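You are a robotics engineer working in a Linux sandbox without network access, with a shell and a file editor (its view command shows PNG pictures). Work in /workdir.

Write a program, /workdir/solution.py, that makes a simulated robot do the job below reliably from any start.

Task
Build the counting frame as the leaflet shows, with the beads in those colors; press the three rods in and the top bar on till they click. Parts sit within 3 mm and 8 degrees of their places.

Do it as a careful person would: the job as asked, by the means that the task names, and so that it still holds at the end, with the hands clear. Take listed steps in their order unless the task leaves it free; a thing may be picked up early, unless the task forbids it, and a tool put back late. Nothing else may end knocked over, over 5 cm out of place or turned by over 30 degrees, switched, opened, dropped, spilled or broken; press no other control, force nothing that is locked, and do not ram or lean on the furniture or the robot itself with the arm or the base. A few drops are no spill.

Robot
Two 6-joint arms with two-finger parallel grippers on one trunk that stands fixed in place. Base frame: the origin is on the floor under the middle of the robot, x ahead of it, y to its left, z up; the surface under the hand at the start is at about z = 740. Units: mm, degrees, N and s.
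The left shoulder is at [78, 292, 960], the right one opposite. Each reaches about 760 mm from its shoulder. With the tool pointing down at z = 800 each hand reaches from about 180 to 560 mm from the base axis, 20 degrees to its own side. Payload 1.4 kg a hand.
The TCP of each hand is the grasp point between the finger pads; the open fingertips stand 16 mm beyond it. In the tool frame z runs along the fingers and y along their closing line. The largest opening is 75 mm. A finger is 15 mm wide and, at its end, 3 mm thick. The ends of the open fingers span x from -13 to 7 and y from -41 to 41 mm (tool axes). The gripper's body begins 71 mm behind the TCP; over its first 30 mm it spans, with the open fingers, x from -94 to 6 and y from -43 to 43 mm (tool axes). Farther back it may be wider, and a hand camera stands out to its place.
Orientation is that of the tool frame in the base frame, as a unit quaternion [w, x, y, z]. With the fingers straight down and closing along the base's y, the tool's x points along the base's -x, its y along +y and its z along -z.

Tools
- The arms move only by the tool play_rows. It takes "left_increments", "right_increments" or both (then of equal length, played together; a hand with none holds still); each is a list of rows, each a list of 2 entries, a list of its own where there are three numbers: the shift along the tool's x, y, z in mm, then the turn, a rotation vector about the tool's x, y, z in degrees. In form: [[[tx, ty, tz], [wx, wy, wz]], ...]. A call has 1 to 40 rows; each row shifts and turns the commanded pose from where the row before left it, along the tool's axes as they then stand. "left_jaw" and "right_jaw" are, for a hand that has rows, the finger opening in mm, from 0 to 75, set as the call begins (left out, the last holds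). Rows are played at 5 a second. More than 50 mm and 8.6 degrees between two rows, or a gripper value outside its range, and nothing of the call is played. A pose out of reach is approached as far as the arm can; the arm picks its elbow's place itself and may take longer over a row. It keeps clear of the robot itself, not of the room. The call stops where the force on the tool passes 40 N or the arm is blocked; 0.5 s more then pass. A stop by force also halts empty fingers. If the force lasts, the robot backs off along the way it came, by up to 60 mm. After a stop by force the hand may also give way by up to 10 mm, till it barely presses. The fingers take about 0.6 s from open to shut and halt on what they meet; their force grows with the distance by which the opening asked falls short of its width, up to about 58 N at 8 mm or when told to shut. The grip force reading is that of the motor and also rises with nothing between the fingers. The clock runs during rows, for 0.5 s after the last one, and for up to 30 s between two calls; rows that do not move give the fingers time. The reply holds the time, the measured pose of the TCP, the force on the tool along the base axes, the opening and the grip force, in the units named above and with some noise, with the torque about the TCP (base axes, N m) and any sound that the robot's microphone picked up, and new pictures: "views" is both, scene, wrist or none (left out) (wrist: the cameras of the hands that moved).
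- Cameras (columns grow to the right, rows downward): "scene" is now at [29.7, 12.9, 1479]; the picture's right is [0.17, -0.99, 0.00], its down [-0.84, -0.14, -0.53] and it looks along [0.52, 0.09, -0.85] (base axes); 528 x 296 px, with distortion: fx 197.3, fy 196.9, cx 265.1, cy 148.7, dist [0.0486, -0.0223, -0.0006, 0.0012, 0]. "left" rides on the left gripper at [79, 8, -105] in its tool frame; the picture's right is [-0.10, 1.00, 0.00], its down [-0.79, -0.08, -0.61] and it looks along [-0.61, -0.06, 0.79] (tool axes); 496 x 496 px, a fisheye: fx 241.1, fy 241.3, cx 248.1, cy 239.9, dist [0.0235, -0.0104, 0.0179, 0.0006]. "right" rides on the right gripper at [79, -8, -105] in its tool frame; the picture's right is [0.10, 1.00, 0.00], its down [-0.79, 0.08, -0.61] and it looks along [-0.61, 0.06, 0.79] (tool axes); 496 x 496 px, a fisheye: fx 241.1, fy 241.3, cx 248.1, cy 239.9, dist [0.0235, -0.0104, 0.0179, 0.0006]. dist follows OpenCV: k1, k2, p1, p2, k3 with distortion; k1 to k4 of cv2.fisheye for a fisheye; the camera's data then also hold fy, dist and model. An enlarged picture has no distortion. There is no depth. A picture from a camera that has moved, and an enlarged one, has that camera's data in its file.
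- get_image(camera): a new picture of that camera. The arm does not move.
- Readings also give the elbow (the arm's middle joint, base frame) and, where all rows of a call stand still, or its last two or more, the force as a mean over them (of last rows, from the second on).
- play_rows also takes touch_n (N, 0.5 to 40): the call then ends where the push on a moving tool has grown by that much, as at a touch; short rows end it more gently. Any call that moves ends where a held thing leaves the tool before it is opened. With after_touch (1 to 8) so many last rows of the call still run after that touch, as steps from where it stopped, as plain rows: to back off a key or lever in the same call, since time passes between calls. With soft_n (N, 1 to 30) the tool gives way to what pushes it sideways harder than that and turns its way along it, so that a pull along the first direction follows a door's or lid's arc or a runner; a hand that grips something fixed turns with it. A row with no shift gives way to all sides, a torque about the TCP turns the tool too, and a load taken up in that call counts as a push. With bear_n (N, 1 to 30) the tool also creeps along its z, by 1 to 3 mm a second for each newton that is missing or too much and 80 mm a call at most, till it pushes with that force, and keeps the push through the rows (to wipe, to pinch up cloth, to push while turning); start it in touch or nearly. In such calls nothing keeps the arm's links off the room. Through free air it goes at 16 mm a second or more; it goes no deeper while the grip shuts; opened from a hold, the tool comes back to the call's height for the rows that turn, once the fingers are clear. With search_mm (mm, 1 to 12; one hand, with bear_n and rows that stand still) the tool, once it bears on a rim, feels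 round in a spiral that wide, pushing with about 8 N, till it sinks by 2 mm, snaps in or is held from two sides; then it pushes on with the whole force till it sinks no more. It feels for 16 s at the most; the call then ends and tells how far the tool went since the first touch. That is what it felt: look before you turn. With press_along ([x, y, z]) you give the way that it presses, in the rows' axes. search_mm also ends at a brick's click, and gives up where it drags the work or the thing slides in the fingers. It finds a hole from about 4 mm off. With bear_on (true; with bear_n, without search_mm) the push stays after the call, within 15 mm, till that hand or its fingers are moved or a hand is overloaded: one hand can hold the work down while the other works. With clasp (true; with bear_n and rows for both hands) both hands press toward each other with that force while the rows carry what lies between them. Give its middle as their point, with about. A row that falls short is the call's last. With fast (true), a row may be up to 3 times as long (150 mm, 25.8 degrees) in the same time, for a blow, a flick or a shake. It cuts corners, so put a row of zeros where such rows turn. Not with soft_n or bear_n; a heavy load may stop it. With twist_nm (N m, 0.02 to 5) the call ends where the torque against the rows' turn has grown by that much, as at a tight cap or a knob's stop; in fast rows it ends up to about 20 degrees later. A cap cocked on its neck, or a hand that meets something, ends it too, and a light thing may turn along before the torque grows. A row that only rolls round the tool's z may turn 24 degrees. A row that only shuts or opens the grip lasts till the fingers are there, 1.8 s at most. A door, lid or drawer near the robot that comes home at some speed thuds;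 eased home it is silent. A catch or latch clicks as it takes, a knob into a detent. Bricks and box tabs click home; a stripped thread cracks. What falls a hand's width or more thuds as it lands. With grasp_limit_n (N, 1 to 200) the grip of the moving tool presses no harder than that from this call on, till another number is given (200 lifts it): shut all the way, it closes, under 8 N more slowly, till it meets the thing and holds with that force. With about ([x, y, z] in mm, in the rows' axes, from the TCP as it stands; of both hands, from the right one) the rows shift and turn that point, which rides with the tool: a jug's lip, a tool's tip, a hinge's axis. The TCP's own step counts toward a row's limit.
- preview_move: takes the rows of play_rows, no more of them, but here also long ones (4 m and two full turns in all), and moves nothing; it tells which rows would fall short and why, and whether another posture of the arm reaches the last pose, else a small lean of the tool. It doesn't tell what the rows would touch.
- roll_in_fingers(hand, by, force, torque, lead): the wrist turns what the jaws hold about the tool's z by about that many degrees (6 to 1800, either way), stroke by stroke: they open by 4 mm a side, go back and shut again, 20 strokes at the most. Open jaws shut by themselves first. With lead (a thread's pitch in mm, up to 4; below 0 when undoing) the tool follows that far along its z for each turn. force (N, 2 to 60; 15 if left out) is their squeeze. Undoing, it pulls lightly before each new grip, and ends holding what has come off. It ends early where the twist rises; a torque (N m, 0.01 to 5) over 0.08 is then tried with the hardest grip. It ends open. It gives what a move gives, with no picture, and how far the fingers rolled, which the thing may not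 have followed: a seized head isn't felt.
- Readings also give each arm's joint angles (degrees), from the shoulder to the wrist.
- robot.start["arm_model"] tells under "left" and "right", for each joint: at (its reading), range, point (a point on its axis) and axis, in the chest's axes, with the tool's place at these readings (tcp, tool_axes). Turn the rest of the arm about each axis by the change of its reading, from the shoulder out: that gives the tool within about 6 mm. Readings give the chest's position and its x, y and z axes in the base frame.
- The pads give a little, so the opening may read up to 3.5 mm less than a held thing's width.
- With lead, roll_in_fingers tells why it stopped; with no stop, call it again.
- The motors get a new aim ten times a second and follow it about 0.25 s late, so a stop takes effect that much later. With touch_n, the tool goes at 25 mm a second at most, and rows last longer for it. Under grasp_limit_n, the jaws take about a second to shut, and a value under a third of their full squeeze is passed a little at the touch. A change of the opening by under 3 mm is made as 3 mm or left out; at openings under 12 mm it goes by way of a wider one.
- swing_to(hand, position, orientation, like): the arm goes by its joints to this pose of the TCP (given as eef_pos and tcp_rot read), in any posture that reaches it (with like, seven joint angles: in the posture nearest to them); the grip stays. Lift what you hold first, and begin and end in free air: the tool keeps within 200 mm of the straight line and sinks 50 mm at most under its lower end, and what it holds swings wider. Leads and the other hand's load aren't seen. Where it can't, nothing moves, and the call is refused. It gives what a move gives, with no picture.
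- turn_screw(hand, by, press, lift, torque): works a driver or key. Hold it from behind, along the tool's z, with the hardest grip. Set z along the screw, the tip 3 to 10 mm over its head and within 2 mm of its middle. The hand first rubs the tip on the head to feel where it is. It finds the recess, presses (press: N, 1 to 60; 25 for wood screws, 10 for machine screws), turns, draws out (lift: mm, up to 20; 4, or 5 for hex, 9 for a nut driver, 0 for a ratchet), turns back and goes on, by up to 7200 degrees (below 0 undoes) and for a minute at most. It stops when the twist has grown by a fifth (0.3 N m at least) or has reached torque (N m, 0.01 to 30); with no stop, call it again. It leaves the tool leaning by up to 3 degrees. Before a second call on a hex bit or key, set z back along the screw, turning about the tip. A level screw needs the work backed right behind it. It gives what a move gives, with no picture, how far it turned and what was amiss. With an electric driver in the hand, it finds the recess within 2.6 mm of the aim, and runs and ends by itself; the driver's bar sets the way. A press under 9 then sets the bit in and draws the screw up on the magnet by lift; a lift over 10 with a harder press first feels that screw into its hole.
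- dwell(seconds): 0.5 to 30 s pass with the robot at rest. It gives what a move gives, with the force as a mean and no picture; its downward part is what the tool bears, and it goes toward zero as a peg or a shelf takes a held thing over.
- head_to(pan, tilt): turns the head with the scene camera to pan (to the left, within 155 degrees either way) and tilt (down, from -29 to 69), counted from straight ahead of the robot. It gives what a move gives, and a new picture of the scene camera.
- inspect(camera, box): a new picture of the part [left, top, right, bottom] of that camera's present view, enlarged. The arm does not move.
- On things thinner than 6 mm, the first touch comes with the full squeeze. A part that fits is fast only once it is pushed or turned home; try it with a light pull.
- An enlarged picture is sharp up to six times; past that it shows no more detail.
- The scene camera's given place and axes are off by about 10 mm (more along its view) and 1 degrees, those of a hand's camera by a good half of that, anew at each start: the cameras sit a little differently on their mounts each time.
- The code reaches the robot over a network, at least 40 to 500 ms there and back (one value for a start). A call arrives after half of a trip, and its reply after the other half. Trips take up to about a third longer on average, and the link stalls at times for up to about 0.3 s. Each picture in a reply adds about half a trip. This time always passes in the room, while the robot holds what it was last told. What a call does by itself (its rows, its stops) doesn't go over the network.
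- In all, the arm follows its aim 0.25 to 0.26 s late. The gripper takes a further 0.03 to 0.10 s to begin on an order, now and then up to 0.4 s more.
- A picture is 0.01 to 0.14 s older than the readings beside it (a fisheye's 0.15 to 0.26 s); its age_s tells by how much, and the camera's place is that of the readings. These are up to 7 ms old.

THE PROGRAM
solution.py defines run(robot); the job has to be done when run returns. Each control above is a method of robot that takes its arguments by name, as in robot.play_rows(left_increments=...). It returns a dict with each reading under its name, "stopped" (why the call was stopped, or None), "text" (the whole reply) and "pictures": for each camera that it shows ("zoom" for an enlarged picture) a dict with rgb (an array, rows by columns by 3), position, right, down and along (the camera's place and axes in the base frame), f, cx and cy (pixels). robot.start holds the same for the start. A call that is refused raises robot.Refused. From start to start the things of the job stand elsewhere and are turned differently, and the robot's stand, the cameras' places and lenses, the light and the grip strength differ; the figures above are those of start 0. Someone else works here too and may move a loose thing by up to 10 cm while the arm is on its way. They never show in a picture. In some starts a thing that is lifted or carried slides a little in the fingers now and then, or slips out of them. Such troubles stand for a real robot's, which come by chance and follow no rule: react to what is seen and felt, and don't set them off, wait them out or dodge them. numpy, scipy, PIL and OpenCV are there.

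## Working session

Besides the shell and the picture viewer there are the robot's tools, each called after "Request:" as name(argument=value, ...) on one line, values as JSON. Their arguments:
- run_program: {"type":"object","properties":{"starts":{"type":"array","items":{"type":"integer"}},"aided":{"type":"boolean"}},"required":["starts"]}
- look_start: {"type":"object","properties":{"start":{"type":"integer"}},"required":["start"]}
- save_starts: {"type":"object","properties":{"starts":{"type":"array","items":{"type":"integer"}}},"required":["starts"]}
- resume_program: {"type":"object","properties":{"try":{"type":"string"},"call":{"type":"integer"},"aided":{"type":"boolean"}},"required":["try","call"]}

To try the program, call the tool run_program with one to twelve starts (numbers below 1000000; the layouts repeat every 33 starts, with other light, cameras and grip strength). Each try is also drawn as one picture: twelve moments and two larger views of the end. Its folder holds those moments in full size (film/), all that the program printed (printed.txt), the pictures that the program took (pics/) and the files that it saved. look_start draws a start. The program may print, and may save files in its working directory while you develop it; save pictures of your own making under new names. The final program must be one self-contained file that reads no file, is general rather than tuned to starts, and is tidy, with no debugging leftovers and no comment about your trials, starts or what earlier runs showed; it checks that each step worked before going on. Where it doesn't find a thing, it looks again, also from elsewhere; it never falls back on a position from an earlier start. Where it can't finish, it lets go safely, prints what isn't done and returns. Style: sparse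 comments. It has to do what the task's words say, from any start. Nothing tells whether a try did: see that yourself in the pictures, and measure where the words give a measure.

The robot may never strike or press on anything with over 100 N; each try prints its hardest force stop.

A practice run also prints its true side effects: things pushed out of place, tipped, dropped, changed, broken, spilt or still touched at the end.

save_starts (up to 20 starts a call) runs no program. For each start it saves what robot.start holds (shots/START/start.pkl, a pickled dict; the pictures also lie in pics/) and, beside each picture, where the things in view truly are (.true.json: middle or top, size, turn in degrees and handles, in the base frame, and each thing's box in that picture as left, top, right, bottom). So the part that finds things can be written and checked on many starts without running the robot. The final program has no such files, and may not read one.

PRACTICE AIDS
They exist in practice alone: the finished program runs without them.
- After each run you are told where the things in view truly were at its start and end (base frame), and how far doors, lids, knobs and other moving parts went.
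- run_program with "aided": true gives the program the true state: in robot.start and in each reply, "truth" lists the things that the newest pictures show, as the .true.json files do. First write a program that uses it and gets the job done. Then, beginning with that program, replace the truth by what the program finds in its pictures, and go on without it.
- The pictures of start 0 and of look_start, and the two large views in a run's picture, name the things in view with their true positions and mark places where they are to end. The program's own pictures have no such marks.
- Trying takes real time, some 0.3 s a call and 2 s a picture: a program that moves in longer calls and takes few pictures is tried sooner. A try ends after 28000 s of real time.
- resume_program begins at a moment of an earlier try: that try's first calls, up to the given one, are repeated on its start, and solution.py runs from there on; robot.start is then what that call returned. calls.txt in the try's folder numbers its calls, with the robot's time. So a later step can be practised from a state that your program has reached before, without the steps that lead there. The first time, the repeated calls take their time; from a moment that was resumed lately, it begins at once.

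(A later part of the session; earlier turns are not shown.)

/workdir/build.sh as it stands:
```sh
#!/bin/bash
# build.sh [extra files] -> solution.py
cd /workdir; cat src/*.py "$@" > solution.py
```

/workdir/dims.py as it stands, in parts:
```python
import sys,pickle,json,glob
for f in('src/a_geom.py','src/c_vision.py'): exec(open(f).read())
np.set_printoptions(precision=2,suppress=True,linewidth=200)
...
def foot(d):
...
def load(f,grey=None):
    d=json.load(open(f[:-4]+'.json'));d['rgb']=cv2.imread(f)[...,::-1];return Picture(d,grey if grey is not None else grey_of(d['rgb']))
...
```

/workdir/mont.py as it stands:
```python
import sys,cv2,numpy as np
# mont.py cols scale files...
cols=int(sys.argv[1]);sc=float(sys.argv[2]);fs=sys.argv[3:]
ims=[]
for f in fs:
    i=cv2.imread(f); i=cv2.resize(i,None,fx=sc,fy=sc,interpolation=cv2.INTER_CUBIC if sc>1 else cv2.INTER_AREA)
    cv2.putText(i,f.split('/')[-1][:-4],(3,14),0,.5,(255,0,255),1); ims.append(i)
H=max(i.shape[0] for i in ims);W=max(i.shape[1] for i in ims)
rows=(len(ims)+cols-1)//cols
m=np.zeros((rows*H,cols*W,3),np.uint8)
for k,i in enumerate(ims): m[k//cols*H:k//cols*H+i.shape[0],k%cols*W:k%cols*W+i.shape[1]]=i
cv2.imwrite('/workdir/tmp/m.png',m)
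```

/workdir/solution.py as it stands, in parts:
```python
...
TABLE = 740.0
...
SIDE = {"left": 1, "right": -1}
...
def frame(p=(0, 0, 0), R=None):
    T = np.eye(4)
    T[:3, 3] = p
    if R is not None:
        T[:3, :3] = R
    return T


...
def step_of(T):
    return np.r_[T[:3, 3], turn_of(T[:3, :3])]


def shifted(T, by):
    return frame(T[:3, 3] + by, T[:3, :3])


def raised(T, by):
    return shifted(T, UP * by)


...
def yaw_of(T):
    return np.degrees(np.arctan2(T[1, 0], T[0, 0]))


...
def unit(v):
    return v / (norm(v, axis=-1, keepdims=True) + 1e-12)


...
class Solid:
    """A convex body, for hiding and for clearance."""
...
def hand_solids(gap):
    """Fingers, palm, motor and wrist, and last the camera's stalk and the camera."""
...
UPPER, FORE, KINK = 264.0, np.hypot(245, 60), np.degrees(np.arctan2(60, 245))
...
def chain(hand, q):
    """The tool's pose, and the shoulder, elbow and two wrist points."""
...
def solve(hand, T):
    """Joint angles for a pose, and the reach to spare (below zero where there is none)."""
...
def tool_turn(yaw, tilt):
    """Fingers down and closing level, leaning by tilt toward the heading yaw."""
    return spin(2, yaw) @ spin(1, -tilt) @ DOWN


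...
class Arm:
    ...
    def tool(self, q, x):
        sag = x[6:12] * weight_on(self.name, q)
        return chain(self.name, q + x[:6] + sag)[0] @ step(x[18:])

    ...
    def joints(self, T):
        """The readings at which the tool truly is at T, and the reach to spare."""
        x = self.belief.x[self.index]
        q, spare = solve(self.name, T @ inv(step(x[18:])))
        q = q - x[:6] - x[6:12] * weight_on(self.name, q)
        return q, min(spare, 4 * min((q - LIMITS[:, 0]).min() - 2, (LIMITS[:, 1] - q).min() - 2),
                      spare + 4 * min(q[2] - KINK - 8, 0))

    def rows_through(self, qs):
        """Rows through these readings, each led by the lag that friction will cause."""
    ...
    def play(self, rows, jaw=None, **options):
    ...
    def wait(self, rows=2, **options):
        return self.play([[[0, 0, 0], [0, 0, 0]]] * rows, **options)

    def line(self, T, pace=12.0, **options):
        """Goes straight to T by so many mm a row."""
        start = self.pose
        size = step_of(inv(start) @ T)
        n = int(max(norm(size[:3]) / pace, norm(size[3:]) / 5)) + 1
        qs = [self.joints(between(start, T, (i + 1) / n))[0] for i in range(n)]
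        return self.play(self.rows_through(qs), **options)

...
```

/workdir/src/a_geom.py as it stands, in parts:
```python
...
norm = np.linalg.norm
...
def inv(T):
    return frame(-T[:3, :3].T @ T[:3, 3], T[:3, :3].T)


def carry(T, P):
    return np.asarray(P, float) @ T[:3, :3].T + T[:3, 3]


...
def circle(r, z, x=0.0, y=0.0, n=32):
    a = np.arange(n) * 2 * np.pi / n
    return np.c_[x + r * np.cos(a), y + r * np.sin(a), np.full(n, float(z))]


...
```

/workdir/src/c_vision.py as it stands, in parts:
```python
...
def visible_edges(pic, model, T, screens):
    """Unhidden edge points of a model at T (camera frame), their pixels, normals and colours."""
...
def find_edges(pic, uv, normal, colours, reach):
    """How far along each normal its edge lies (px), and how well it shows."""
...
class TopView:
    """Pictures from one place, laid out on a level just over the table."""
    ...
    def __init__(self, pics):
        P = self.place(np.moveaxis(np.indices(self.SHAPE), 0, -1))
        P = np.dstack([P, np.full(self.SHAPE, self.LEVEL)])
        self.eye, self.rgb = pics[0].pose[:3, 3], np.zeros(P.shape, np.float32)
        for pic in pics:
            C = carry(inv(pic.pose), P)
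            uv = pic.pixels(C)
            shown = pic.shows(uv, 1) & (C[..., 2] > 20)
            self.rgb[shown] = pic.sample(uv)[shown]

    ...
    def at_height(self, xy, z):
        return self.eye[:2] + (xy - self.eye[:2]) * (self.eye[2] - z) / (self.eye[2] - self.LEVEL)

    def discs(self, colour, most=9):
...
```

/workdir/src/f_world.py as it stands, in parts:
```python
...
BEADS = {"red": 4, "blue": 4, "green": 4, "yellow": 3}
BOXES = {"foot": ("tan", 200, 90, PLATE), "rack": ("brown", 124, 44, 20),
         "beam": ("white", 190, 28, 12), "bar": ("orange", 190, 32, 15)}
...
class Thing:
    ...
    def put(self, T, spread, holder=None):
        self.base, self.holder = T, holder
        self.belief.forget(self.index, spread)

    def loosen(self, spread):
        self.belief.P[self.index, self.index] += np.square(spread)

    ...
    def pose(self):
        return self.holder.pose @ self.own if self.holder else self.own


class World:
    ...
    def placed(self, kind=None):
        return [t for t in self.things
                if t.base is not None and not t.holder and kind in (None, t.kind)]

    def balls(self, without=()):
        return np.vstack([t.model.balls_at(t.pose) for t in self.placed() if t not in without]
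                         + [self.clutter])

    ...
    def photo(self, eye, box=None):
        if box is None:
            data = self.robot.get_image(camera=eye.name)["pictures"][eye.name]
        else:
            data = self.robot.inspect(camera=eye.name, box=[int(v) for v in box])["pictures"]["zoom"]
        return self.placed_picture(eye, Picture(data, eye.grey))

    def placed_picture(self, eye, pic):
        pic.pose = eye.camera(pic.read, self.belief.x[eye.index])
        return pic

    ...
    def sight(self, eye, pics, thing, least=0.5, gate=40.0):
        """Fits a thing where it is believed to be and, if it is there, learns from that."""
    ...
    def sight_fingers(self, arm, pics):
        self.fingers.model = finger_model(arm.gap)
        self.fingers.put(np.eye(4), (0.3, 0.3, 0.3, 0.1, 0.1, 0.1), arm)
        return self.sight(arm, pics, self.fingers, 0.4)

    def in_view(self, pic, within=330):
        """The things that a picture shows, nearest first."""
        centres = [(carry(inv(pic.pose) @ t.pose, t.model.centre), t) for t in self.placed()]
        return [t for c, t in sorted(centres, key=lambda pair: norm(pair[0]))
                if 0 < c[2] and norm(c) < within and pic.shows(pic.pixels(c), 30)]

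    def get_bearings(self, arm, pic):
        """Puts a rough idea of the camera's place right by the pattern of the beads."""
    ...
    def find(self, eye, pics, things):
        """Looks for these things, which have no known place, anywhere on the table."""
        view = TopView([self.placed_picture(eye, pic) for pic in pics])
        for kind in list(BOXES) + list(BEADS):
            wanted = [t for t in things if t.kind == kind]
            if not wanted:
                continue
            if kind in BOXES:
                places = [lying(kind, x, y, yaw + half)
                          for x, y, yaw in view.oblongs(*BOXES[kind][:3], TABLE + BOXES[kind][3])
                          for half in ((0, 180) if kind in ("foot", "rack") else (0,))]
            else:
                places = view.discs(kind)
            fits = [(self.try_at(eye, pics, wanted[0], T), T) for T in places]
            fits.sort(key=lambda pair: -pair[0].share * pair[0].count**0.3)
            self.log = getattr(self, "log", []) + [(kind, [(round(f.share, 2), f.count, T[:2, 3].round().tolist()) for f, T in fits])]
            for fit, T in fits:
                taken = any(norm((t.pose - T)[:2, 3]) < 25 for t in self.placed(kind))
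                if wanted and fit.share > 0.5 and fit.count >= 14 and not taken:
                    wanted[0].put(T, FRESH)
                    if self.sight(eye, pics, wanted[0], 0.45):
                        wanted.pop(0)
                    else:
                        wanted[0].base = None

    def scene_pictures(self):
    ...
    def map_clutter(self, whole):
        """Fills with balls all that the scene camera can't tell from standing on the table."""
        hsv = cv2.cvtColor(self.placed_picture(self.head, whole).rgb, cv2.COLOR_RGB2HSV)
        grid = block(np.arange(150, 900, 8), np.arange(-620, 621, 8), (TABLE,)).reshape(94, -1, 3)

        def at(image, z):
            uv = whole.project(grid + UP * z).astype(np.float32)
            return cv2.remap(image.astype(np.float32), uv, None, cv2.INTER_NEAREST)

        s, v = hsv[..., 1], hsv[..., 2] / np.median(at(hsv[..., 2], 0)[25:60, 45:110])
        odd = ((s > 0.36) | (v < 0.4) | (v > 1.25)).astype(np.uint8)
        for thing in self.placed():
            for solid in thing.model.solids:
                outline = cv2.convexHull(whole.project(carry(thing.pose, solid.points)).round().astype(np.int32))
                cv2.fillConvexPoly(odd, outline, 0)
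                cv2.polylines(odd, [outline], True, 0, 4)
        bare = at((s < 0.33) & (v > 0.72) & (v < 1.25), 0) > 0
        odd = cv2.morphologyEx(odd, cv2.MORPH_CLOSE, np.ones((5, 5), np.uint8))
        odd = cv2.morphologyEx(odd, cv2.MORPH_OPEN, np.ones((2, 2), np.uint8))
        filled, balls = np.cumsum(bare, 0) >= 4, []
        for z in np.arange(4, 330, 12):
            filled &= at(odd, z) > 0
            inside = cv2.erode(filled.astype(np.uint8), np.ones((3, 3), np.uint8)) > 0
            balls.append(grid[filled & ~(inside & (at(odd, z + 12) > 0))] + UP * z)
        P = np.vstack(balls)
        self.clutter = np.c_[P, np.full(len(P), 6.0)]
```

```bash
cd /workdir && ls runs/008_start9/pics | tr '\n' ' '; cat > off.py <<'E'
import sys,glob,json,pickle,time
exec(''.join(open(f).read() for f in sorted(glob.glob('src/*.py'))))
np.set_printoptions(precision=1,suppress=True,linewidth=200)
def data(f):
    d=json.load(open(f[:-4]+'.json'));d['rgb']=cv2.imread(f)[...,::-1];return d
class Fake:
    class Refused(Exception): pass
    def __init__(s,run):
        s.n=int(run.split('start')[1].strip('/'));s.start=pickle.load(open(f'shots/{s.n%33}/start.pkl','rb'))
        s.files=sorted(glob.glob(run+'/pics/*.png'),key=lambda f:int(f.split('/')[-1].split('_')[0]));
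        for f in s.files[:3]: s.start['pictures'][f[:-4].split('_')[-1]]=data(f)
        s.files=s.files[4:]
    def get_image(s,camera): return {'pictures':{camera:data(s.files.pop(0))}}
    def inspect(s,camera,box): return {'pictures':{'zoom':data(s.files.pop(0))}}
def truth(n):
    th={}
    for f in glob.glob(f'shots/{n%33}/pics/*.true.json'):
        for t in json.load(open(f))['things']: th[(t['name'],tuple(t['centre']))]=t
    return list(th.values())
def paint(pic,sc=1): return cv2.resize((np.clip(pic.rgb*.6,0,1)*255).astype(np.uint8)[...,::-1],None,fx=sc,fy=sc,interpolation=cv2.INTER_CUBIC).copy()
def draw(img,pic,model,T,screens=(),sc=1,mm=1.2):
    P,uv,n,c=visible_edges(pic,model,T,screens)
    if len(P)<3: return img
    scale=np.maximum(mm*pic.f[0]/norm(carry(T,P),axis=1),2);o,w=find_edges(pic,uv,n,c,scale)
    for a,oo,ww,s in zip(uv,o,w,scale):
        ok=ww>.15 and abs(oo)<max(.9,.45*s)
        cv2.circle(img,tuple((((a+.5)*sc-.5)*16).astype(int)),14,(0,255,0) if ok else (255,0,255),-1,cv2.LINE_AA,4)
    return img
E
cat > sv.py <<'E'
from off import *
for run in sys.argv[1:]:
    r=Fake(run);w=World(r);whole,pics=w.scene_pictures();t0=time.time()
    w.find(w.head,pics,[t for t in w.things if t.kind!='rod']);w.map_clutter(whole)
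    print(run,round(time.time()-t0,1),[t.kind for t in w.things if t.base is None and t.kind!='rod'],len(w.clutter),w.belief.x[:6],w.head.grey)
    for k,l in w.log: print('  ',k,' '.join(f'{a}/{b}' for a,b,c in l))
    v=TopView([w.placed_picture(w.head,p) for p in [whole]+pics]);img=paint(v,1.5)
    px=lambda p:tuple(((p[:2]-v.CORNER)/v.CELL*1.5).astype(int)[::-1].tolist())
    for b in w.clutter[np.argsort(w.clutter[:,2])]: cv2.circle(img,px(b),1,(int(min(255,(b[2]-740)*2)),0,255),-1)
    for t in w.placed():
        for s in t.model.solids: cv2.polylines(img,[cv2.convexHull(np.array([px(p) for p in carry(t.pose,s.points)]))],True,(255,255,0),1)
    cv2.imwrite(f'tmp/sv{r.n}.png',img[::-1,::-1])
E
python3 sv.py runs/008_start{0,1,4,8,9,17}; python3 mont.py 2 0.8 tmp/sv{0,4,8,9}.png
```

```text
000_left.json 000_left.png 000_right.json 000_right.png 000_scene.json 000_scene.png 003_scene.json 003_scene.png 004_scene.json 004_scene.png 005_zoom.json 005_zoom.png 006_zoom.json 006_zoom.png 007_zoom.json 007_zoom.png 008_zoom.json 008_zoom.png 009_zoom.json 009_zoom.png 010_zoom.json 010_zoom.png runs/008_start0 4.3 [] 6685 [-0.4  1.2 -0.9  0.1  0.1 -0.1] [145. 143. 143.]
   foot 0.99/433 0.87/389 0.34/168 0.33/165 0.33/128 0.33/127 0.03/8 0.03/8
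   rack 0.98/303 0.96/302 0.26/122 0.26/121 0.23/80 0.23/78 0.21/44 0.21/43
   beam 1.0/287 0.62/151 0.58/191 0.18/35
   bar 1.0/414 0.71/260 0.66/309 0.5/254
   red 1.0/64 1.0/64 1.0/40 0.97/30 0.5/15 0.21/6 0.21/6 0.21/6 0.1/3
   blue 1.0/66 1.0/66 1.0/32 1.0/31 0.38/11 0.17/5 0.14/4
   green 1.0/62 1.0/62 0.98/46 1.0/34 0.11/3
   yellow 0.95/55 0.87/59 0.93/28 0.21/6 0.1/3 0.06/2
runs/008_start1 4.0 ['blue'] 6991 [ -1.5   0.1 -11.1   0.1   0.3  -0.3] [159. 162. 159.]
   foot 0.98/317 0.84/274 0.3/121 0.3/120 0.08/17 0.07/16 0.02/5 0.01/2
   rack 0.94/388 0.94/383 0.24/55 0.24/54 0.23/47 0.22/45 0.14/31 0.14/30
   beam 1.0/250 0.48/132 0.44/138 0.26/61
   bar 1.0/218 0.59/139 0.63/84 0.52/135
   red 1.0/68 1.0/60 1.0/32 1.0/30 0.17/5 0.07/2 0.03/1 0.0/0
   blue 1.0/66 1.0/64 0.97/33 0.47/14 0.28/17 0.2/6
   green 1.0/66 1.0/64 0.97/33 0.84/32 0.24/7
   yellow 0.91/60 0.92/57 0.9/27 0.25/7 0.17/5
runs/008_start4 3.7 ['beam', 'red', 'red', 'red', 'blue', 'blue', 'blue', 'blue', 'green', 'green', 'yellow', 'yellow', 'yellow'] 5912 [-0.5 -0.2 11.  -0.8  0.5 -0.5] [151. 153. 152.]
   foot 0.98/489 0.85/419 0.15/49 0.15/46 0.14/47 0.13/48 0.11/35 0.11/34
   rack 0.96/272 0.93/270 0.26/130 0.3/68 0.25/127 0.29/64 0.23/91 0.22/88
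   beam 0.18/59 0.17/32 0.15/43 0.13/49
   bar 0.97/375 0.68/284 0.5/214 0.51/148
   red 1.0/41 0.2/11 0.17/10 0.15/5 0.04/1 0.03/1 0.0/0 0.0/0 0.0/0
   blue 0.15/9 0.14/4 0.13/4 0.13/4 0.12/4 0.05/3
   green 1.0/66 1.0/66 0.17/6 0.17/5 0.1/3 0.0/0
   yellow 0.21/12 0.19/12 0.15/5 0.07/2
runs/008_start8 3.9 ['red', 'green', 'green', 'green'] 6018 [-1.2  2.1 -7.8  0.4  0.3 -0.4] [151. 151. 148.]
   foot 0.97/350 0.87/310 0.37/121 0.37/121 0.3/123 0.3/123 0.13/43 0.14/42
   rack 0.55/246 0.54/237 0.26/83 0.26/82 0.21/57 0.21/57 0.22/47 0.22/46
   beam 1.0/230 0.62/138 0.47/126 0.18/18
   bar 1.0/276 0.61/162 0.56/195 0.38/108
   red 1.0/98 1.0/64 1.0/60 0.48/15 0.23/14 0.04/1
   blue 1.0/66 1.0/62 1.0/57 1.0/32 0.43/13 0.23/7
   green 0.79/19 0.41/12 0.3/16 0.27/17 0.26/16
   yellow 0.98/61 0.92/23 0.82/28 0.1/3
runs/008_start9 3.6 ['red', 'red', 'red', 'red', 'blue', 'blue', 'blue', 'blue', 'green', 'green', 'green', 'green', 'yellow', 'yellow', 'yellow'] 5261 [ 1.2 -0.4 -3.2 -0.1 -0.8  0.6] [151. 148. 131.]
   foot 0.95/353 0.83/309 0.38/121 0.37/121 0.14/45 0.14/45 0.12/38 0.11/36
   rack 0.92/410 0.91/403 0.65/242 0.64/239 0.16/63 0.16/62 0.12/31 0.12/31
   beam 1.0/301 0.46/83 0.43/86 0.41/99
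   bar 0.99/262 0.69/167 0.58/177 0.4/141
   red 0.21/14 0.19/12 0.23/7 0.18/11 0.16/5 0.04/1
   blue 0.28/12 0.21/11 0.23/7 0.18/12 0.11/7 0.1/3 0.07/2
   green 0.23/18 0.17/11 0.2/6 0.19/6 0.12/4
   yellow 0.15/10 0.15/5 0.12/6 0.13/4
runs/008_start17 4.2 [] 7179 [-1.7  2.2  6.8  0.2  0.3 -0.3] [143. 141. 137.]
   foot 0.99/400 0.88/356 0.4/128 0.38/123 0.31/140 0.3/139 0.04/11 0.01/3
   rack 0.98/355 0.97/352 0.25/98 0.25/97 0.19/49 0.18/48 0.19/47 0.18/46
   beam 1.0/231 0.58/159 0.56/123 0.42/143
   bar 1.0/217 0.57/142 0.43/126 0.35/105
   red 1.0/86 1.0/66 1.0/62 1.0/29 0.12/3 0.11/3 0.1/3 0.1/3 0.07/2
   blue 1.0/92 1.0/64 1.0/64 1.0/62 0.34/10 0.17/5
   green 0.98/60 1.0/30 1.0/25 0.88/30 0.31/9 0.18/5
   yellow 0.92/61 0.95/55 0.87/26 0.14/4 0.13/4
```

View /workdir/tmp/m.png

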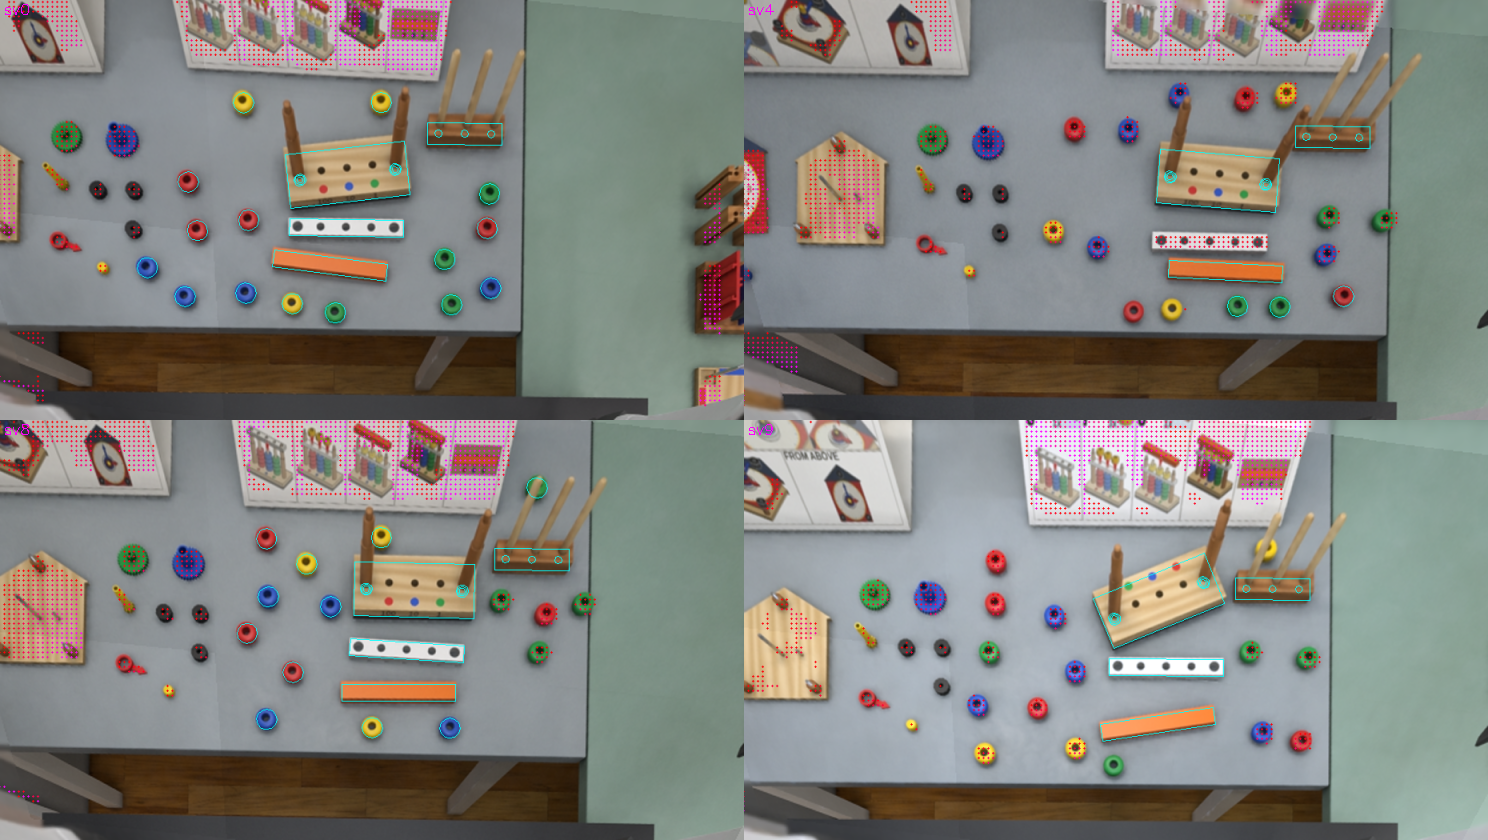

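```bash
cd /workdir && python3 - <<'E'
s=open('src/c_vision.py').read()
s=s.replace("self.eye, self.rgb = pics[0].pose[:3, 3], np.zeros(P.shape, np.float32)","self.pic, self.then, self.rgb = pics[0], pics[0].pose, np.zeros(P.shape, np.float32)")
s=s.replace('''        return self.eye[:2] + (xy - self.eye[:2]) * (self.eye[2] - z) / (self.eye[2] - self.LEVEL)
''','''        """Where a point of this view lies, by the camera's pose as it is now believed."""
        ray = self.pic.pose[:3, :3] @ carry(inv(self.then), (*xy, self.LEVEL))
        return (self.pic.pose[:3, 3] + ray * (z - self.pic.pose[2, 3]) / ray[2])[:2]
''')
open('src/c_vision.py','w').write(s)
s=open('src/f_world.py').read()
s=s.replace('''            if not wanted:
                continue
            if kind in BOXES:''','''            if not wanted:
                continue
            self.placed_picture(eye, pics[0])
            if kind in BOXES:''')
s=s.replace('''        hsv = cv2.cvtColor(self.placed_picture(self.head, whole).rgb, cv2.COLOR_RGB2HSV)
''','''        rgb = self.placed_picture(self.head, whole).rgb
''')
s=s.replace('''        s, v = hsv[..., 1], hsv[..., 2] / np.median(at(hsv[..., 2], 0)[25:60, 45:110])
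        odd = ((s > 0.36) | (v < 0.4) | (v > 1.25)).astype(np.uint8)
''','''        rgb = rgb / np.median(at(rgb, 0)[25:60, 45:110], (0, 1))
        s, v = cv2.cvtColor(rgb, cv2.COLOR_RGB2HSV)[..., 1], rgb[..., 0]
        odd = ((s > 0.36) | (v < 0.4) | (v > 1.2)).astype(np.uint8)
''').replace("(v > 0.72) & (v < 1.25)","(v > 0.7) & (v < 1.2)")
open('src/f_world.py','w').write(s)
E
python3 sv.py runs/008_start{0,1,4,8,9,17} | cut -c1-90; python3 mont.py 2 0.8 tmp/sv{1,4,8,9}.png
```

```text
runs/008_start0 4.3 [] 9494 [ 0.3  1.  -0.6  0.1  0.2 -0. ] [145. 143. 143.]
   foot 0.99/433 0.87/389 0.34/168 0.33/165 0.33/128 0.33/127 0.03/8 0.03/8
   rack 0.97/302 0.96/302 0.26/122 0.26/121 0.23/80 0.23/78 0.22/45 0.21/44
   beam 1.0/287 0.58/190 0.62/150 0.18/34
   bar 1.0/414 0.67/312 0.69/250 0.51/256
   red 1.0/64 1.0/64 1.0/40 0.97/30 0.53/16 0.28/8 0.21/6 0.18/5 0.13/4
   blue 1.0/66 1.0/66 1.0/32 1.0/31 0.38/11 0.31/9 0.21/6
   green 1.0/62 1.0/62 0.98/46 1.0/34 0.29/8
   yellow 0.95/55 0.87/59 0.97/29 0.21/6 0.13/4 0.1/3
runs/008_start1 4.0 [] 10075 [  0.2  -0.6 -10.3   0.2   0.4  -0.2] [159. 162. 159.]
   foot 0.98/317 0.84/274 0.3/121 0.3/120 0.08/17 0.07/16 0.02/5 0.01/2
   rack 0.95/389 0.94/384 0.24/55 0.24/55 0.22/46 0.22/46 0.19/41 0.19/41
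   beam 1.0/250 0.53/145 0.45/140 0.22/50
   bar 1.0/218 0.55/139 0.55/132 0.06/4
   red 1.0/68 1.0/60 1.0/32 1.0/30 0.45/14 0.18/5 0.17/5 0.07/2
   blue 1.0/66 1.0/60 0.98/63 0.97/33 0.4/12 0.37/11
   green 1.0/66 1.0/64 0.94/32 0.87/33 0.38/11
   yellow 0.92/57 0.89/59 0.9/27 0.21/6 0.1/3
runs/008_start4 4.2 [] 11638 [ 0.1  1.7  9.4 -0.8  0.5 -0.3] [151. 153. 152.]
   foot 0.98/489 0.85/419 0.15/49 0.15/46 0.14/47 0.13/48 0.11/35 0.11/34
   rack 0.95/274 0.93/268 0.3/68 0.29/65 0.16/78 0.15/74 0.15/60 0.15/59
   beam 1.0/340 0.63/239 0.66/200 0.41/78
   bar 0.97/374 0.67/282 0.7/228 0.54/158
   red 1.0/58 1.0/47 1.0/43 1.0/34 0.51/25 0.26/9 0.1/3 0.07/2 0.04/1
   blue 1.0/33 1.0/31 1.0/30 1.0/25 0.33/20 0.3/18
   green 1.0/66 1.0/66 1.0/31 1.0/30 0.33/10 0.13/4
   yellow 0.91/53 0.82/54 0.85/29 0.16/5
runs/008_start8 4.1 [] 11128 [ 0.1  0.5 -5.9  0.5  0.5 -0.3] [151. 151. 148.]
   foot 0.97/350 0.87/310 0.37/121 0.37/121 0.3/123 0.3/123 0.13/43 0.14/42
   rack 0.93/412 0.93/410 0.27/84 0.26/83 0.22/59 0.22/57 0.23/47 0.22/46
   beam 1.0/230 0.63/138 0.51/138 0.19/18
   bar 1.0/275 0.65/170 0.53/189 0.41/115
   red 1.0/98 1.0/64 1.0/60 1.0/60 0.52/16 0.18/5
   blue 1.0/66 1.0/62 1.0/56 1.0/32 0.37/11 0.37/11
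   green 1.0/62 1.0/62 1.0/50 0.83/20 0.38/11
   yellow 0.98/60 0.92/23 0.82/28 0.17/5
runs/008_start9 4.2 [] 11774 [ 1.  -0.1 -6.2 -0.2 -0.9  0.6] [151. 148. 131.]
   foot 0.95/353 0.83/309 0.38/121 0.37/121 0.14/45 0.14/45 0.12/38 0.11/36
   rack 0.92/410 0.91/403 0.65/243 0.63/236 0.23/83 0.22/82 0.19/43 0.18/41
   beam 1.0/301 0.45/120 0.45/85 0.42/88
   bar 0.99/263 0.63/186 0.65/151 0.43/148
   red 1.0/66 1.0/62 1.0/60 1.0/32 0.45/14 0.18/5
   blue 1.0/66 1.0/66 1.0/57 1.0/49 0.48/15 0.17/5 0.14/4
   green 1.0/78 1.0/64 1.0/38 1.0/34 0.33/10
   yellow 0.78/53 0.83/25 0.79/27 0.2/6
runs/008_start17 4.3 [] 8072 [-0.   2.2  6.8  0.2  0.4 -0.2] [143. 141. 137.]
   foot 0.99/400 0.88/356 0.4/128 0.38/123 0.31/140 0.3/139 0.04/11 0.01/3
   rack 0.98/355 0.97/352 0.25/97 0.24/95 0.19/49 0.19/47 0.18/47 0.18/46
   beam 1.0/231 0.62/143 0.58/159 0.41/141
   bar 1.0/217 0.53/136 0.46/132 0.33/100
   red 1.0/86 1.0/66 1.0/62 1.0/30 0.53/16 0.17/5 0.17/5 0.14/4 0.08/2
   blue 1.0/92 1.0/64 1.0/64 1.0/62 0.34/10 0.21/6
   green 0.98/59 1.0/30 1.0/25 0.88/30 0.28/8 0.14/4
   yellow 0.95/55 0.91/60 0.87/26 0.14/4 0.1/3
```

View /workdir/tmp/m.png

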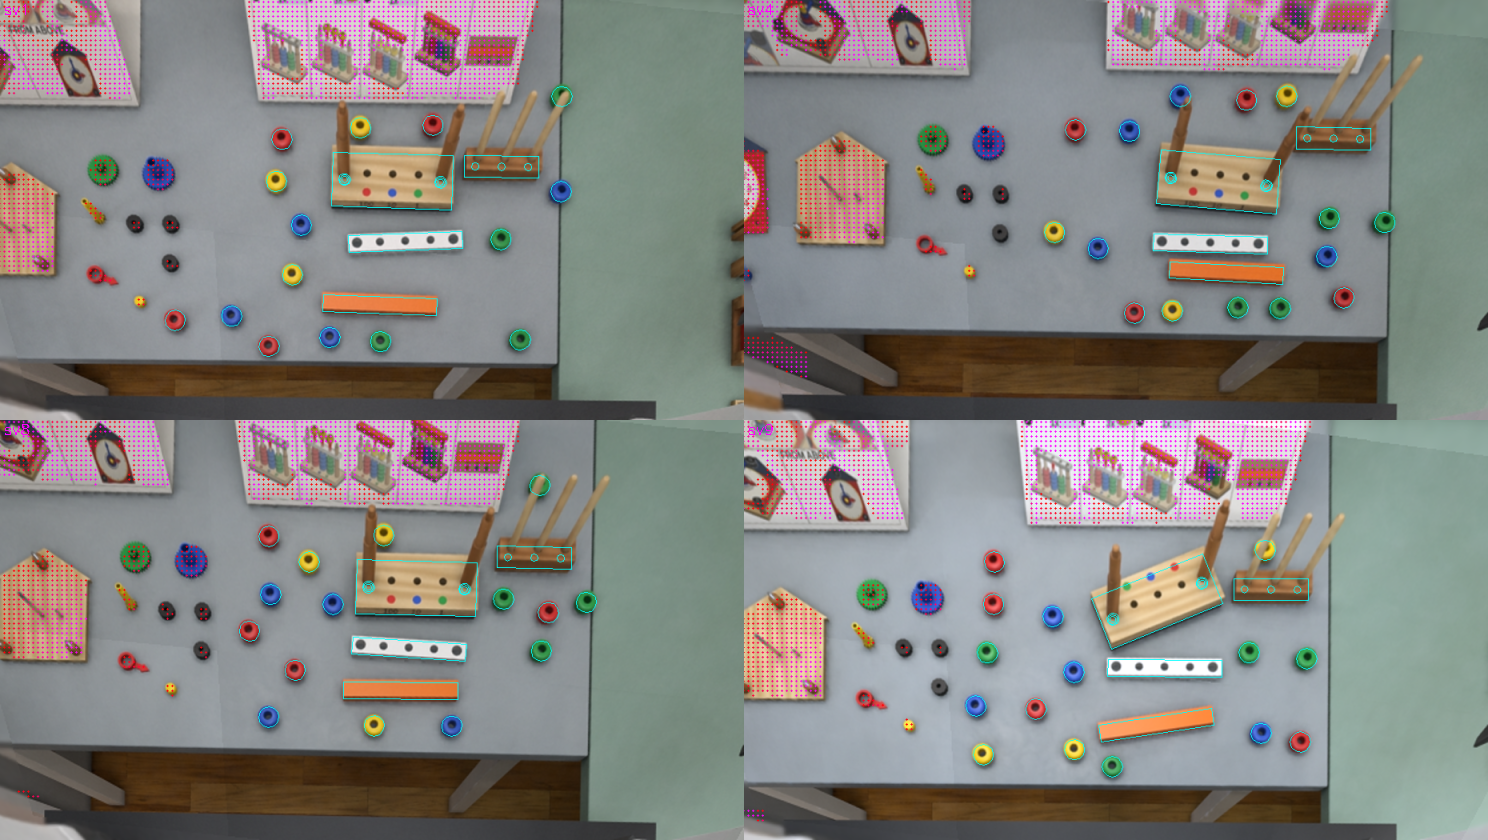

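```bash
cd /workdir && cat > src/g_plan.py <<'E'
# ---------------------------------------------------------------- keeping clear

class Body:
    """A hand and its load, each solid with the room that it is to keep."""

    def __init__(self, gap, load=None):
        solids, margins = list(hand_solids(gap)), [1.5, 2.5, 4] * 2 + [6] * 5
        floors = [0, 2, 4] * 2 + [5] * 5
        if load is not None:
            solids += [Solid(carry(load.own, s.points)) for s in load.model.solids[:8]]
        extra = [5] * (len(solids) - len(margins))
        self.normals = np.vstack([s.normals for s in solids])
        self.offsets = np.concatenate([s.offsets - m for s, m in zip(solids, margins + extra)])
        self.starts = np.cumsum([0] + [len(s.offsets) for s in solids[:-1]])
        self.points = np.vstack([s.points for s in solids])
        self.floors = np.concatenate([np.full(len(s.points), f) for s, f in zip(solids, floors + extra)])

    def room(self, T, balls, tips=0.0):
        """The least room to spare with the tool at T; the fingertips are given so much more."""
        corners = carry(T, self.points)
        room = min(40.0, (corners[:, 2] - TABLE - np.where(self.floors, self.floors, -tips)).min())
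        near = balls[((balls[:, :3] > corners.min(0) - 30) & (balls[:, :3] < corners.max(0) + 30)).all(1)]
        if len(near):
            out = (near[:, :3] - T[:3, 3]) @ (T[:3, :3] @ self.normals.T) + self.offsets
            room = min(room, (np.maximum.reduceat(out, self.starts, 1).min(1) - near[:, 3]).min())
        return room


def forearm_room(hand, q, balls):
    _, elbow, wrist, _ = chain(hand, q)[1]
    near = balls[balls[:, 2] > min(elbow[2], wrist[2]) - 110, :3]
    if not len(near):
        return 40.0
    s = np.clip((near - wrist) @ (elbow - wrist) / FORE**2, 0, 1)
    return norm(near - wrist - s[:, None] * (elbow - wrist), axis=1).min() - 70


def within_reach(arm, T):
    for _ in range(25):
        if arm.joints(T)[1] > 2:
            return T
        T = shifted(T, 6 * unit((60, 300 * SIDE[arm.name], T[2, 3]) - T[:3, 3]))
    return None


def sweep(hand, stops, pace):
    """Joint angles through these stops, so many mm apart at the tool."""
    path = []
    for a, b in zip(stops, stops[1:]):
        poses = [chain(hand, a + (b - a) * s)[0] for s in (0, 0.25, 0.5, 0.75, 1)]
        steps = np.array([step_of(inv(A) @ B) for A, B in zip(poses, poses[1:])])
        n = int(4 * max(norm(steps[:, :3], axis=1).max() / pace,
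                        norm(steps[:, 3:], axis=1).max() / min(7.5, pace / 3))) + 1
        path += [a + (b - a) * (i + 1) / n for i in range(n)]
    return path


def route(arm, goal, body, balls):
    """Stops (joint angles) of a low, clear way to the goal, and the room along it."""
    start, name = arm.pose, arm.name
    ends = np.array([start[:3, 3], goal[:3, 3]])
    rooms = np.array([body.room(T, balls) for T in (start, goal)])

    def ways():
        yield []
        for top in TABLE + np.array([70, 110, 150, 190, 230, 270, 330]):
            lifts = [raised(T, top - T[2, 3]) for T in (start, goal) if T[2, 3] < top]
            yield from ([T] for T in lifts)
            yield from [lifts] * (len(lifts) == 2)
            for back in (50, 120):
                yield [shifted(raised(T, max(0, top - T[2, 3])), -back * unit(T[:3, 2] * (1, 1, 0)))
                       for T in (start, goal)]
        rng = np.random.default_rng(0)
        for _ in range(60):
            yield [shifted(T, rng.uniform((-110, -90, 0), (40, 90, 200))) for T in (start, goal)]

    best = (-np.inf, None)
    for vias in ways():
        vias = [within_reach(arm, T) for T in vias]
        if any(T is None for T in vias):
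            continue
        stops, least = [solve(name, T)[0] for T in [start] + vias + [goal]], np.inf
        for q in sweep(name, stops, 14):
            T = chain(name, q)[0]
            wanted = min(14, (rooms + 0.2 * norm(ends - T[:3, 3], axis=1)).min() - 1.5)
            least = min(least, min(body.room(T, balls), forearm_room(name, q, balls)) - wanted)
            if least < best[0]:
                break
        if least > best[0]:
            best = (least, stops)
        if least >= 0:
            break
    return best[1], best[0]


# ---------------------------------------------------------------- ways to hold things

WIDTH = {"bead": 34.0, "beam": 28.0, "bar": 28.0, "rod": 12.0, "foot": 16.0}
SPARE = {"bead": 14.0, "beam": 12.0, "bar": 12.0, "rod": 20.0, "foot": 22.0}


def shape_of(thing):
    return "bead" if thing.kind in BEADS else thing.kind


def tool_at(point, yaw, tilt, pad):
    R = tool_turn(yaw, tilt)
    return frame(point - R @ pad, R)


def table_grasp(point, yaw, tilt):
    """The tool's pose with the fingertips just over the table, on both sides of a point."""
    s, c = np.sin(np.radians(tilt)), np.cos(np.radians(tilt))
    x, corner = 6 * s - 1, 7.8 if tilt > 0 else -4.1
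    return tool_at(point, yaw, tilt, (x, 0, 16 - (point[2] - TABLE - 1.2 - (corner - x) * s) / c))


def ease(arm, T):
    """What it costs the arm to be at T; None where it can't."""
    q, spare = arm.joints(T)
    if spare < 0 or norm(chain(arm.name, solve(arm.name, T)[0])[0] - T) > 0.5:
        return None
    return 3 * np.exp(-spare / 10) + ((q[4] - 90) / 60) ** 2 + (q[5] / 120) ** 2 + max(0, q[2] - 150) / 10


def tightness(room):
    return None if room < 0 else 4 * np.exp(-room / 3)


E
cat > e6.py <<'E'
np.set_printoptions(precision=1,suppress=True,linewidth=200)
class Trouble(Exception): pass
def travel(w,a,goal,gap=None,without=(),pace=30):
    body=Body(max(a.gap,gap or 0),a.held)
    stops,room=route(a,goal,body,w.balls(without))
    if room<-3: raise Trouble(f'no way {room}')
    qs=[a.joints(chain(a.name,q)[0])[0] for q in sweep(a.name,stops,pace)]
    r=a.play(a.rows_through(qs),jaw=gap)
    if r['stopped']: print('stopped',r['stopped'])
def look(w,a,things=None,n=0,zoom=False):
    pic=w.photo(a);out=[];pics=[pic]
    if zoom: pics=[pic,w.photo(a,(124,116,372,364))]
    things=list(things or [])
    for t in things+[t for t in w.in_view(pic) if t not in things][:n]:
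        b=t.pose;p=a.pose;f=w.sight(a,pics,t)
        out.append(f"{t.kind} {f.share:.2f}/{f.count} d{norm((inv(p)@b-inv(a.pose)@t.pose)[:3,3]):.1f}" if f else t.kind+' NO')
    print(' look',*out);return pic
def begin(robot,arms='lr'):
    w=World(robot)
    for a in w.arms: a.line(frame((210,470*SIDE[a.name],1000),tool_turn(20*SIDE[a.name],0)),30)
    robot.head_to(pan=-6,tilt=60)
    whole,pics=w.scene_pictures()
    w.find(w.head,pics,[t for t in w.things if t.kind!='rod']);w.map_clutter(whole)
    for a in w.arms:
        s=SIDE[a.name]
        if a.name[0] not in arms: continue
        for k,(p,yaw,tilt) in enumerate((((330,170,960),-15,0),((360,20,940),-70,15),((330,280,880),0,-10),((430,240,900),-20,35))):
            travel(w,a,frame(np.array(p)*(1,s,1),tool_turn(yaw*s,tilt)),75 if k<2 else 36)
            pic=w.photo(a);f=w.sight_fingers(a,[pic])
            n=w.get_bearings(a,pic) if k<2 else 0
            ok=[w.sight(a,[pic],t) is not None for t in w.in_view(w.placed_picture(a,pic),360)[:9]]
            print(a.name,f and round(f.share,2),n,sum(ok),len(ok),end='; ')
        print(w.belief.x[a.index][:18])
        travel(w,a,frame((210,470*s,1000),tool_turn(20*s,0)),75)
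    return w
def show(a,r,tag=''):
    print(tag,a.pose[:3,3],'F',np.array(r[a.name+'_force']),'M',r[a.name+'_moment'],'gap',a.gap,r[a.name+'_gripper_force'],r['stopped'],[l for l in r['text'].split('\n') if 'sound' in l.lower() or 'click' in l.lower()])
def run(robot):
    w=begin(robot)
    print(w.foot.pose[:3,3],yaw_of(w.foot.pose),[t.pose[:2,3] for t in w.placed('red')])
    a=w.arms[1];foot=w.foot
    G=inv(foot.pose)@tool_at(carry(foot.pose,(80,0,120)),yaw_of(foot.pose)+90,45,(-3,0,4))
    back=lambda d:foot.pose@G@frame((0,0,-d))
    travel(w,a,back(60),38);look(w,a,[foot],2);a.line(back(30));look(w,a,[foot]);a.line(back(0),6)
    show(a,a.wait(3),'at');show(a,a.wait(3,jaw=0),'shut');print(a.reply['text'])
    T=a.pose;foot.put(inv(T)@foot.pose,(2,2,2,2,2,3),a);a.held=foot
    for z in(10,20,35):
        a.line(raised(T,z),6);show(a,a.wait(3),z);foot.loosen((1,1,1,2,2,1));look(w,a,[foot]);print(step_of(foot.pose))
    w.photo(w.head,(200,80,380,180))
    a.line(raised(T,0),6);show(a,a.wait(3),'down')
    a.line(shifted(T,(0,70,0)),6);show(a,a.wait(3),'drag');look(w,a,[foot]);print(step_of(foot.pose))
    a.wait(3,jaw=38);a.line(a.pose@frame((0,0,-60)))
E
sed -i 's/fit.share > 0.5 and fit.count >= 14 and not taken/fit.share > (0.62 if kind in BEADS else 0.72) and fit.count >= 12 and not taken/' src/f_world.py
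./build.sh e6.py && python3 -c "exec(open('solution.py').read())"
```

```text
(no output)
```

Request:
run_program(starts=[0])

```text
start 0: the program ran to its end; ended at 84 s after 52 calls; force stops 0; side effects: none; picture: runs/009_start0/film.png
truly, at the start (base frame, mm): counting frame foot middle [554.0, -1.0, 816.0], turned -83.0 degrees; red bead middle [458.0, 247.0, 748.0], turned 142.0 degrees; red bead middle [476.0, 163.0, 748.0], turned 104.0 degrees; red bead middle [467.0, -234.0, 748.0], turned -144.0 degrees; red bead middle [539.0, 263.0, 748.0], turned -167.0 degrees; blue bead middle [348.0, 266.0, 748.0], turned 99.0 degrees; blue bead middle [368.0, -242.0, 748.0], turned 130.0 degrees; blue bead middle [395.0, 330.0, 748.0], turned 119.0 degrees; blue bead middle [355.0, 166.0, 748.0], turned 140.0 degrees; green bead middle [324.0, 17.0, 748.0], turned 152.0 degrees; green bead middle [415.0, -164.0, 748.0], turned 47.0 degrees; green bead middle [525.0, -238.0, 748.0], turned -179.0 degrees; green bead middle [340.0, -177.0, 748.0], turned 151.0 degrees; yellow bead middle [675.0, -56.0, 748.0], turned -36.0 degrees; yellow bead middle [338.0, 88.0, 748.0], turned -169.0 degrees; yellow bead middle [671.0, 173.0, 748.0], turned 24.0 degrees
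truly, at the end (base frame, mm): counting frame foot middle [574.0, 9.0, 816.0], turned -73.0 degrees; red bead middle [458.0, 247.0, 748.0], turned 142.0 degrees; red bead middle [476.0, 163.0, 748.0], turned 104.0 degrees; red bead middle [467.0, -234.0, 748.0], turned -144.0 degrees; red bead middle [539.0, 263.0, 748.0], turned -167.0 degrees; blue bead middle [348.0, 266.0, 748.0], turned 99.0 degrees; blue bead middle [368.0, -242.0, 748.0], turned 130.0 degrees; blue bead middle [395.0, 330.0, 748.0], turned 119.0 degrees; blue bead middle [355.0, 166.0, 748.0], turned 140.0 degrees; green bead middle [324.0, 17.0, 748.0], turned 152.0 degrees; green bead middle [415.0, -164.0, 748.0], turned 47.0 degrees; green bead middle [525.0, -238.0, 748.0], turned -179.0 degrees; green bead middle [340.0, -177.0, 748.0], turned 151.0 degrees; yellow bead middle [675.0, -56.0, 748.0], turned -36.0 degrees; yellow bead middle [338.0, 88.0, 748.0], turned -169.0 degrees; yellow bead middle [671.0, 173.0, 748.0], turned 24.0 degrees
left 0.8 8 3 3; left 0.81 7 6 6; left 0.78 0 5 6; left 0.75 0 6 6; [ 0.  -1.4 -1.9  1.2  1.2 -0.9  0.   0.2  0.2  0.8  0.3  0.  -3.3 -3.1 -6.7  0.3  0.2  0.6]
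right 0.8 7 3 3; right 0.78 6 5 5; right 0.77 0 5 5; right 0.73 0 5 5; [ 0.  -1.3 -1.4 -0.8 -1.4 -0.5  0.   0.1  0.2  0.6  0.4  0.  -0.8 -3.7  2.1  0.5 -0.3 -0.2]
[555.6   5.5 740. ] -82.48578145242391 [array([ 471.3, -229.3]), array([476.2, 168.8]), array([457.6, 253.8]), array([538.2, 270.8])]
 look foot 0.98/352 d2.1 beam 1.00/164 d0.2 green 0.97/30 d1.3
 look foot 0.98/369 d1.9
at [559.6 -75.5 860.9] F [-3.9 -1.5  1.2] M [0.01, 0.06, -0.06] gap 38.0 0.1 None []
shut [559.7 -76.8 860.8] F [-4.3 -0.4  0.7] M [-0.26, 0.08, -0.15] gap 15.8 57.7 None []
t: 60.8
left_eef_pos: [217.3, 468.3, 990.5]
left_tcp_rot: [0.009, -0.179, 0.984, -0.011]
left_force: [0.6, 0.8, -1.2]
left_mean force: [0.57, -0.37, -1.56]
left_moment: [0.0, -0.05, -0.01]
left_gripper_width: 74.9
left_gripper_force: 0.1
left_joint angles: [-43.8, -0.5, 0.0, 102.6, 77.8, 88.4, -23.2]
left_elbow: [72.9, 312.1, 1224.0]
right_eef_pos: [559.3, -82.6, 857.1]
right_tcp_rot: [0.381, -0.055, 0.923, 0.012]
right_force: [-4.3, -0.4, 0.7]
right_mean force: [-3.73, -0.79, 0.6]
right_moment: [-0.26, 0.08, -0.15]
right_gripper_width: 15.8
right_gripper_force: 57.7
right_joint angles: [27.0, 38.7, 0.0, 89.8, 8.9, 105.2, 14.2]
right_elbow: [225.1, -216.0, 1166.0]
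right joints allow a turn about the tool's z of: [100.0, -130.0]
chest position: [0.0, -0.0, 959.9]
chest axes: [[1.0, 0.0, 0.0], [0.0, 1.0, -0.0001], [0.0, 0.0001, 1.0]]
head pan, tilt: [-5.9, 60.0]
10 [559.  -76.9 861.8] F [-0.3  0.1 -5.6] M [-0.09, -0.11, -0.12] gap 15.8 57.9 None []
 look foot 0.96/350 d2.3
[555.9   3.5 740.5  -0.2   0.1 -83. ]
20 [552.8 -77.9 862.9] F [-0.5 -0.2 -8. ] M [0.08, -0.09, -0.07] gap 15.8 58.3 None []
 look foot 0.96/350 d5.9
[551.2   1.9 741.5  -0.6  -0.  -84.8]
35 [543.3 -80.6 867.4] F [  2.3   2.9 -10.4] M [0.07, -0.07, -0.12] gap 15.5 58.6 None []
 look foot NO
[535.8  -3.6 744.5  -3.3   0.8 -84. ]
down [550.9 -80.9 864.8] F [ 0.4  1.3 -3.9] M [0.27, 0.41, 0.17] gap 15.5 57.8 None []
drag [581.7 -45.2 883. ] F [-6.4 -9.3 -3.2] M [0.03, 0.13, 0.25] gap 15.5 57.7 None []
 look foot NO
[600.3  21.7 755.5   0.1 -10.1 -88.3]
```

View /workdir/runs/009_start0/film.png

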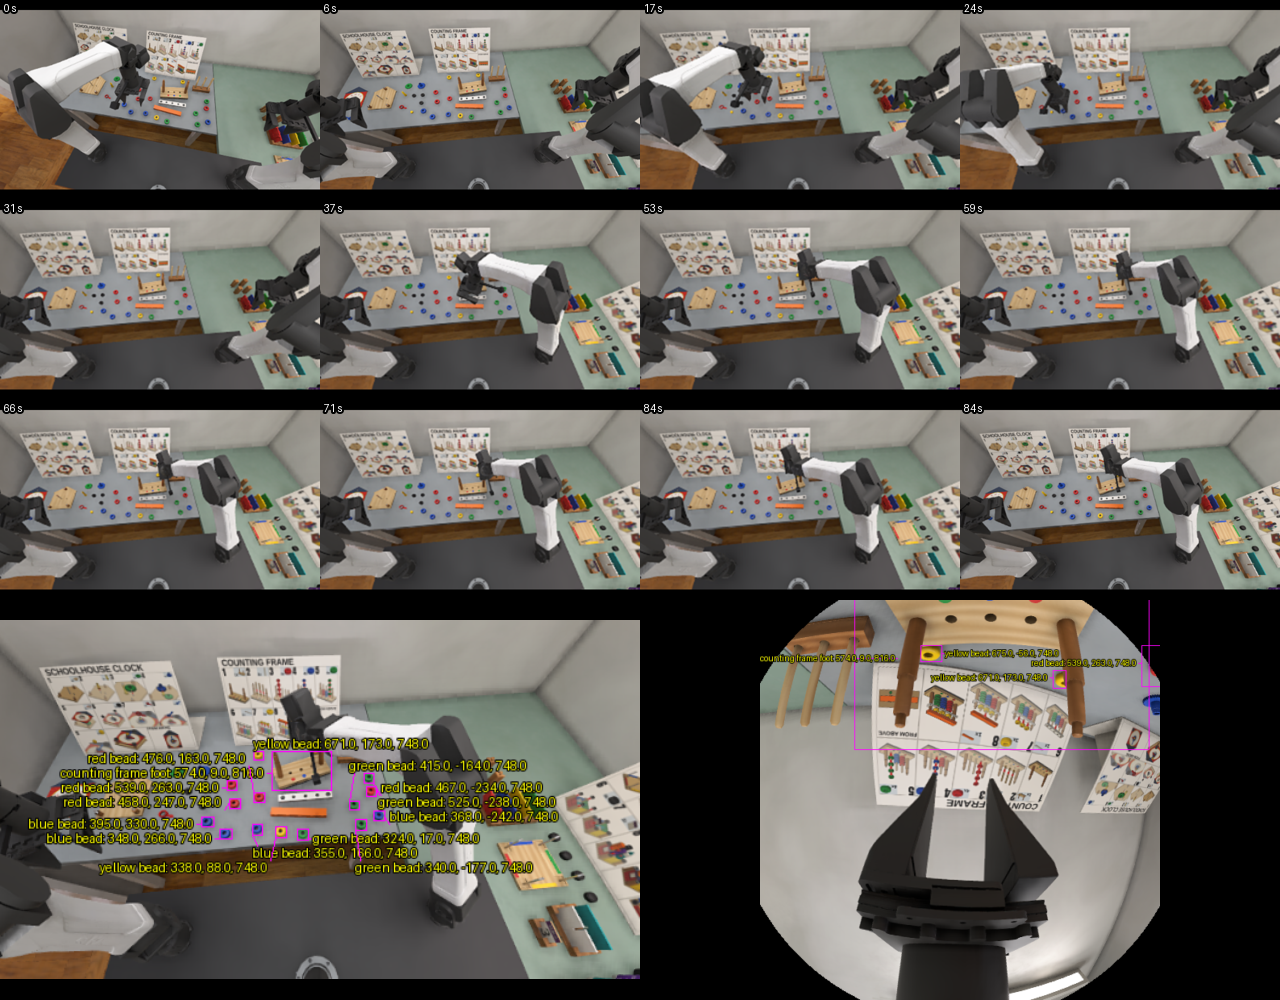

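```bash
cd /workdir; ls runs/009_start0/pics/*.png | tail -8; tail -22 runs/009_start0/calls.txt | cut -c1-150
```

```text
runs/009_start0/pics/032_right.png
runs/009_start0/pics/036_right.png
runs/009_start0/pics/038_right.png
runs/009_start0/pics/045_right.png
runs/009_start0/pics/049_right.png
runs/009_start0/pics/053_right.png
runs/009_start0/pics/054_zoom.png
runs/009_start0/pics/060_right.png
31 55.3 s play_rows
32 55.6 s get_image
33 57.8 s play_rows
34 59.2 s play_rows
35 60.8 s play_rows
36 62.0 s play_rows
37 63.5 s play_rows
38 63.7 s get_image
39 65.6 s play_rows
40 67.0 s play_rows
41 67.3 s get_image
42 69.5 s play_rows
43 70.9 s play_rows
44 71.2 s get_image
45 71.7 s inspect
46 73.5 s play_rows
47 74.9 s play_rows
48 78.3 s play_rows
49 79.7 s play_rows
50 80.1 s get_image
51 81.9 s play_rows
52 83.7 s play_rows
```

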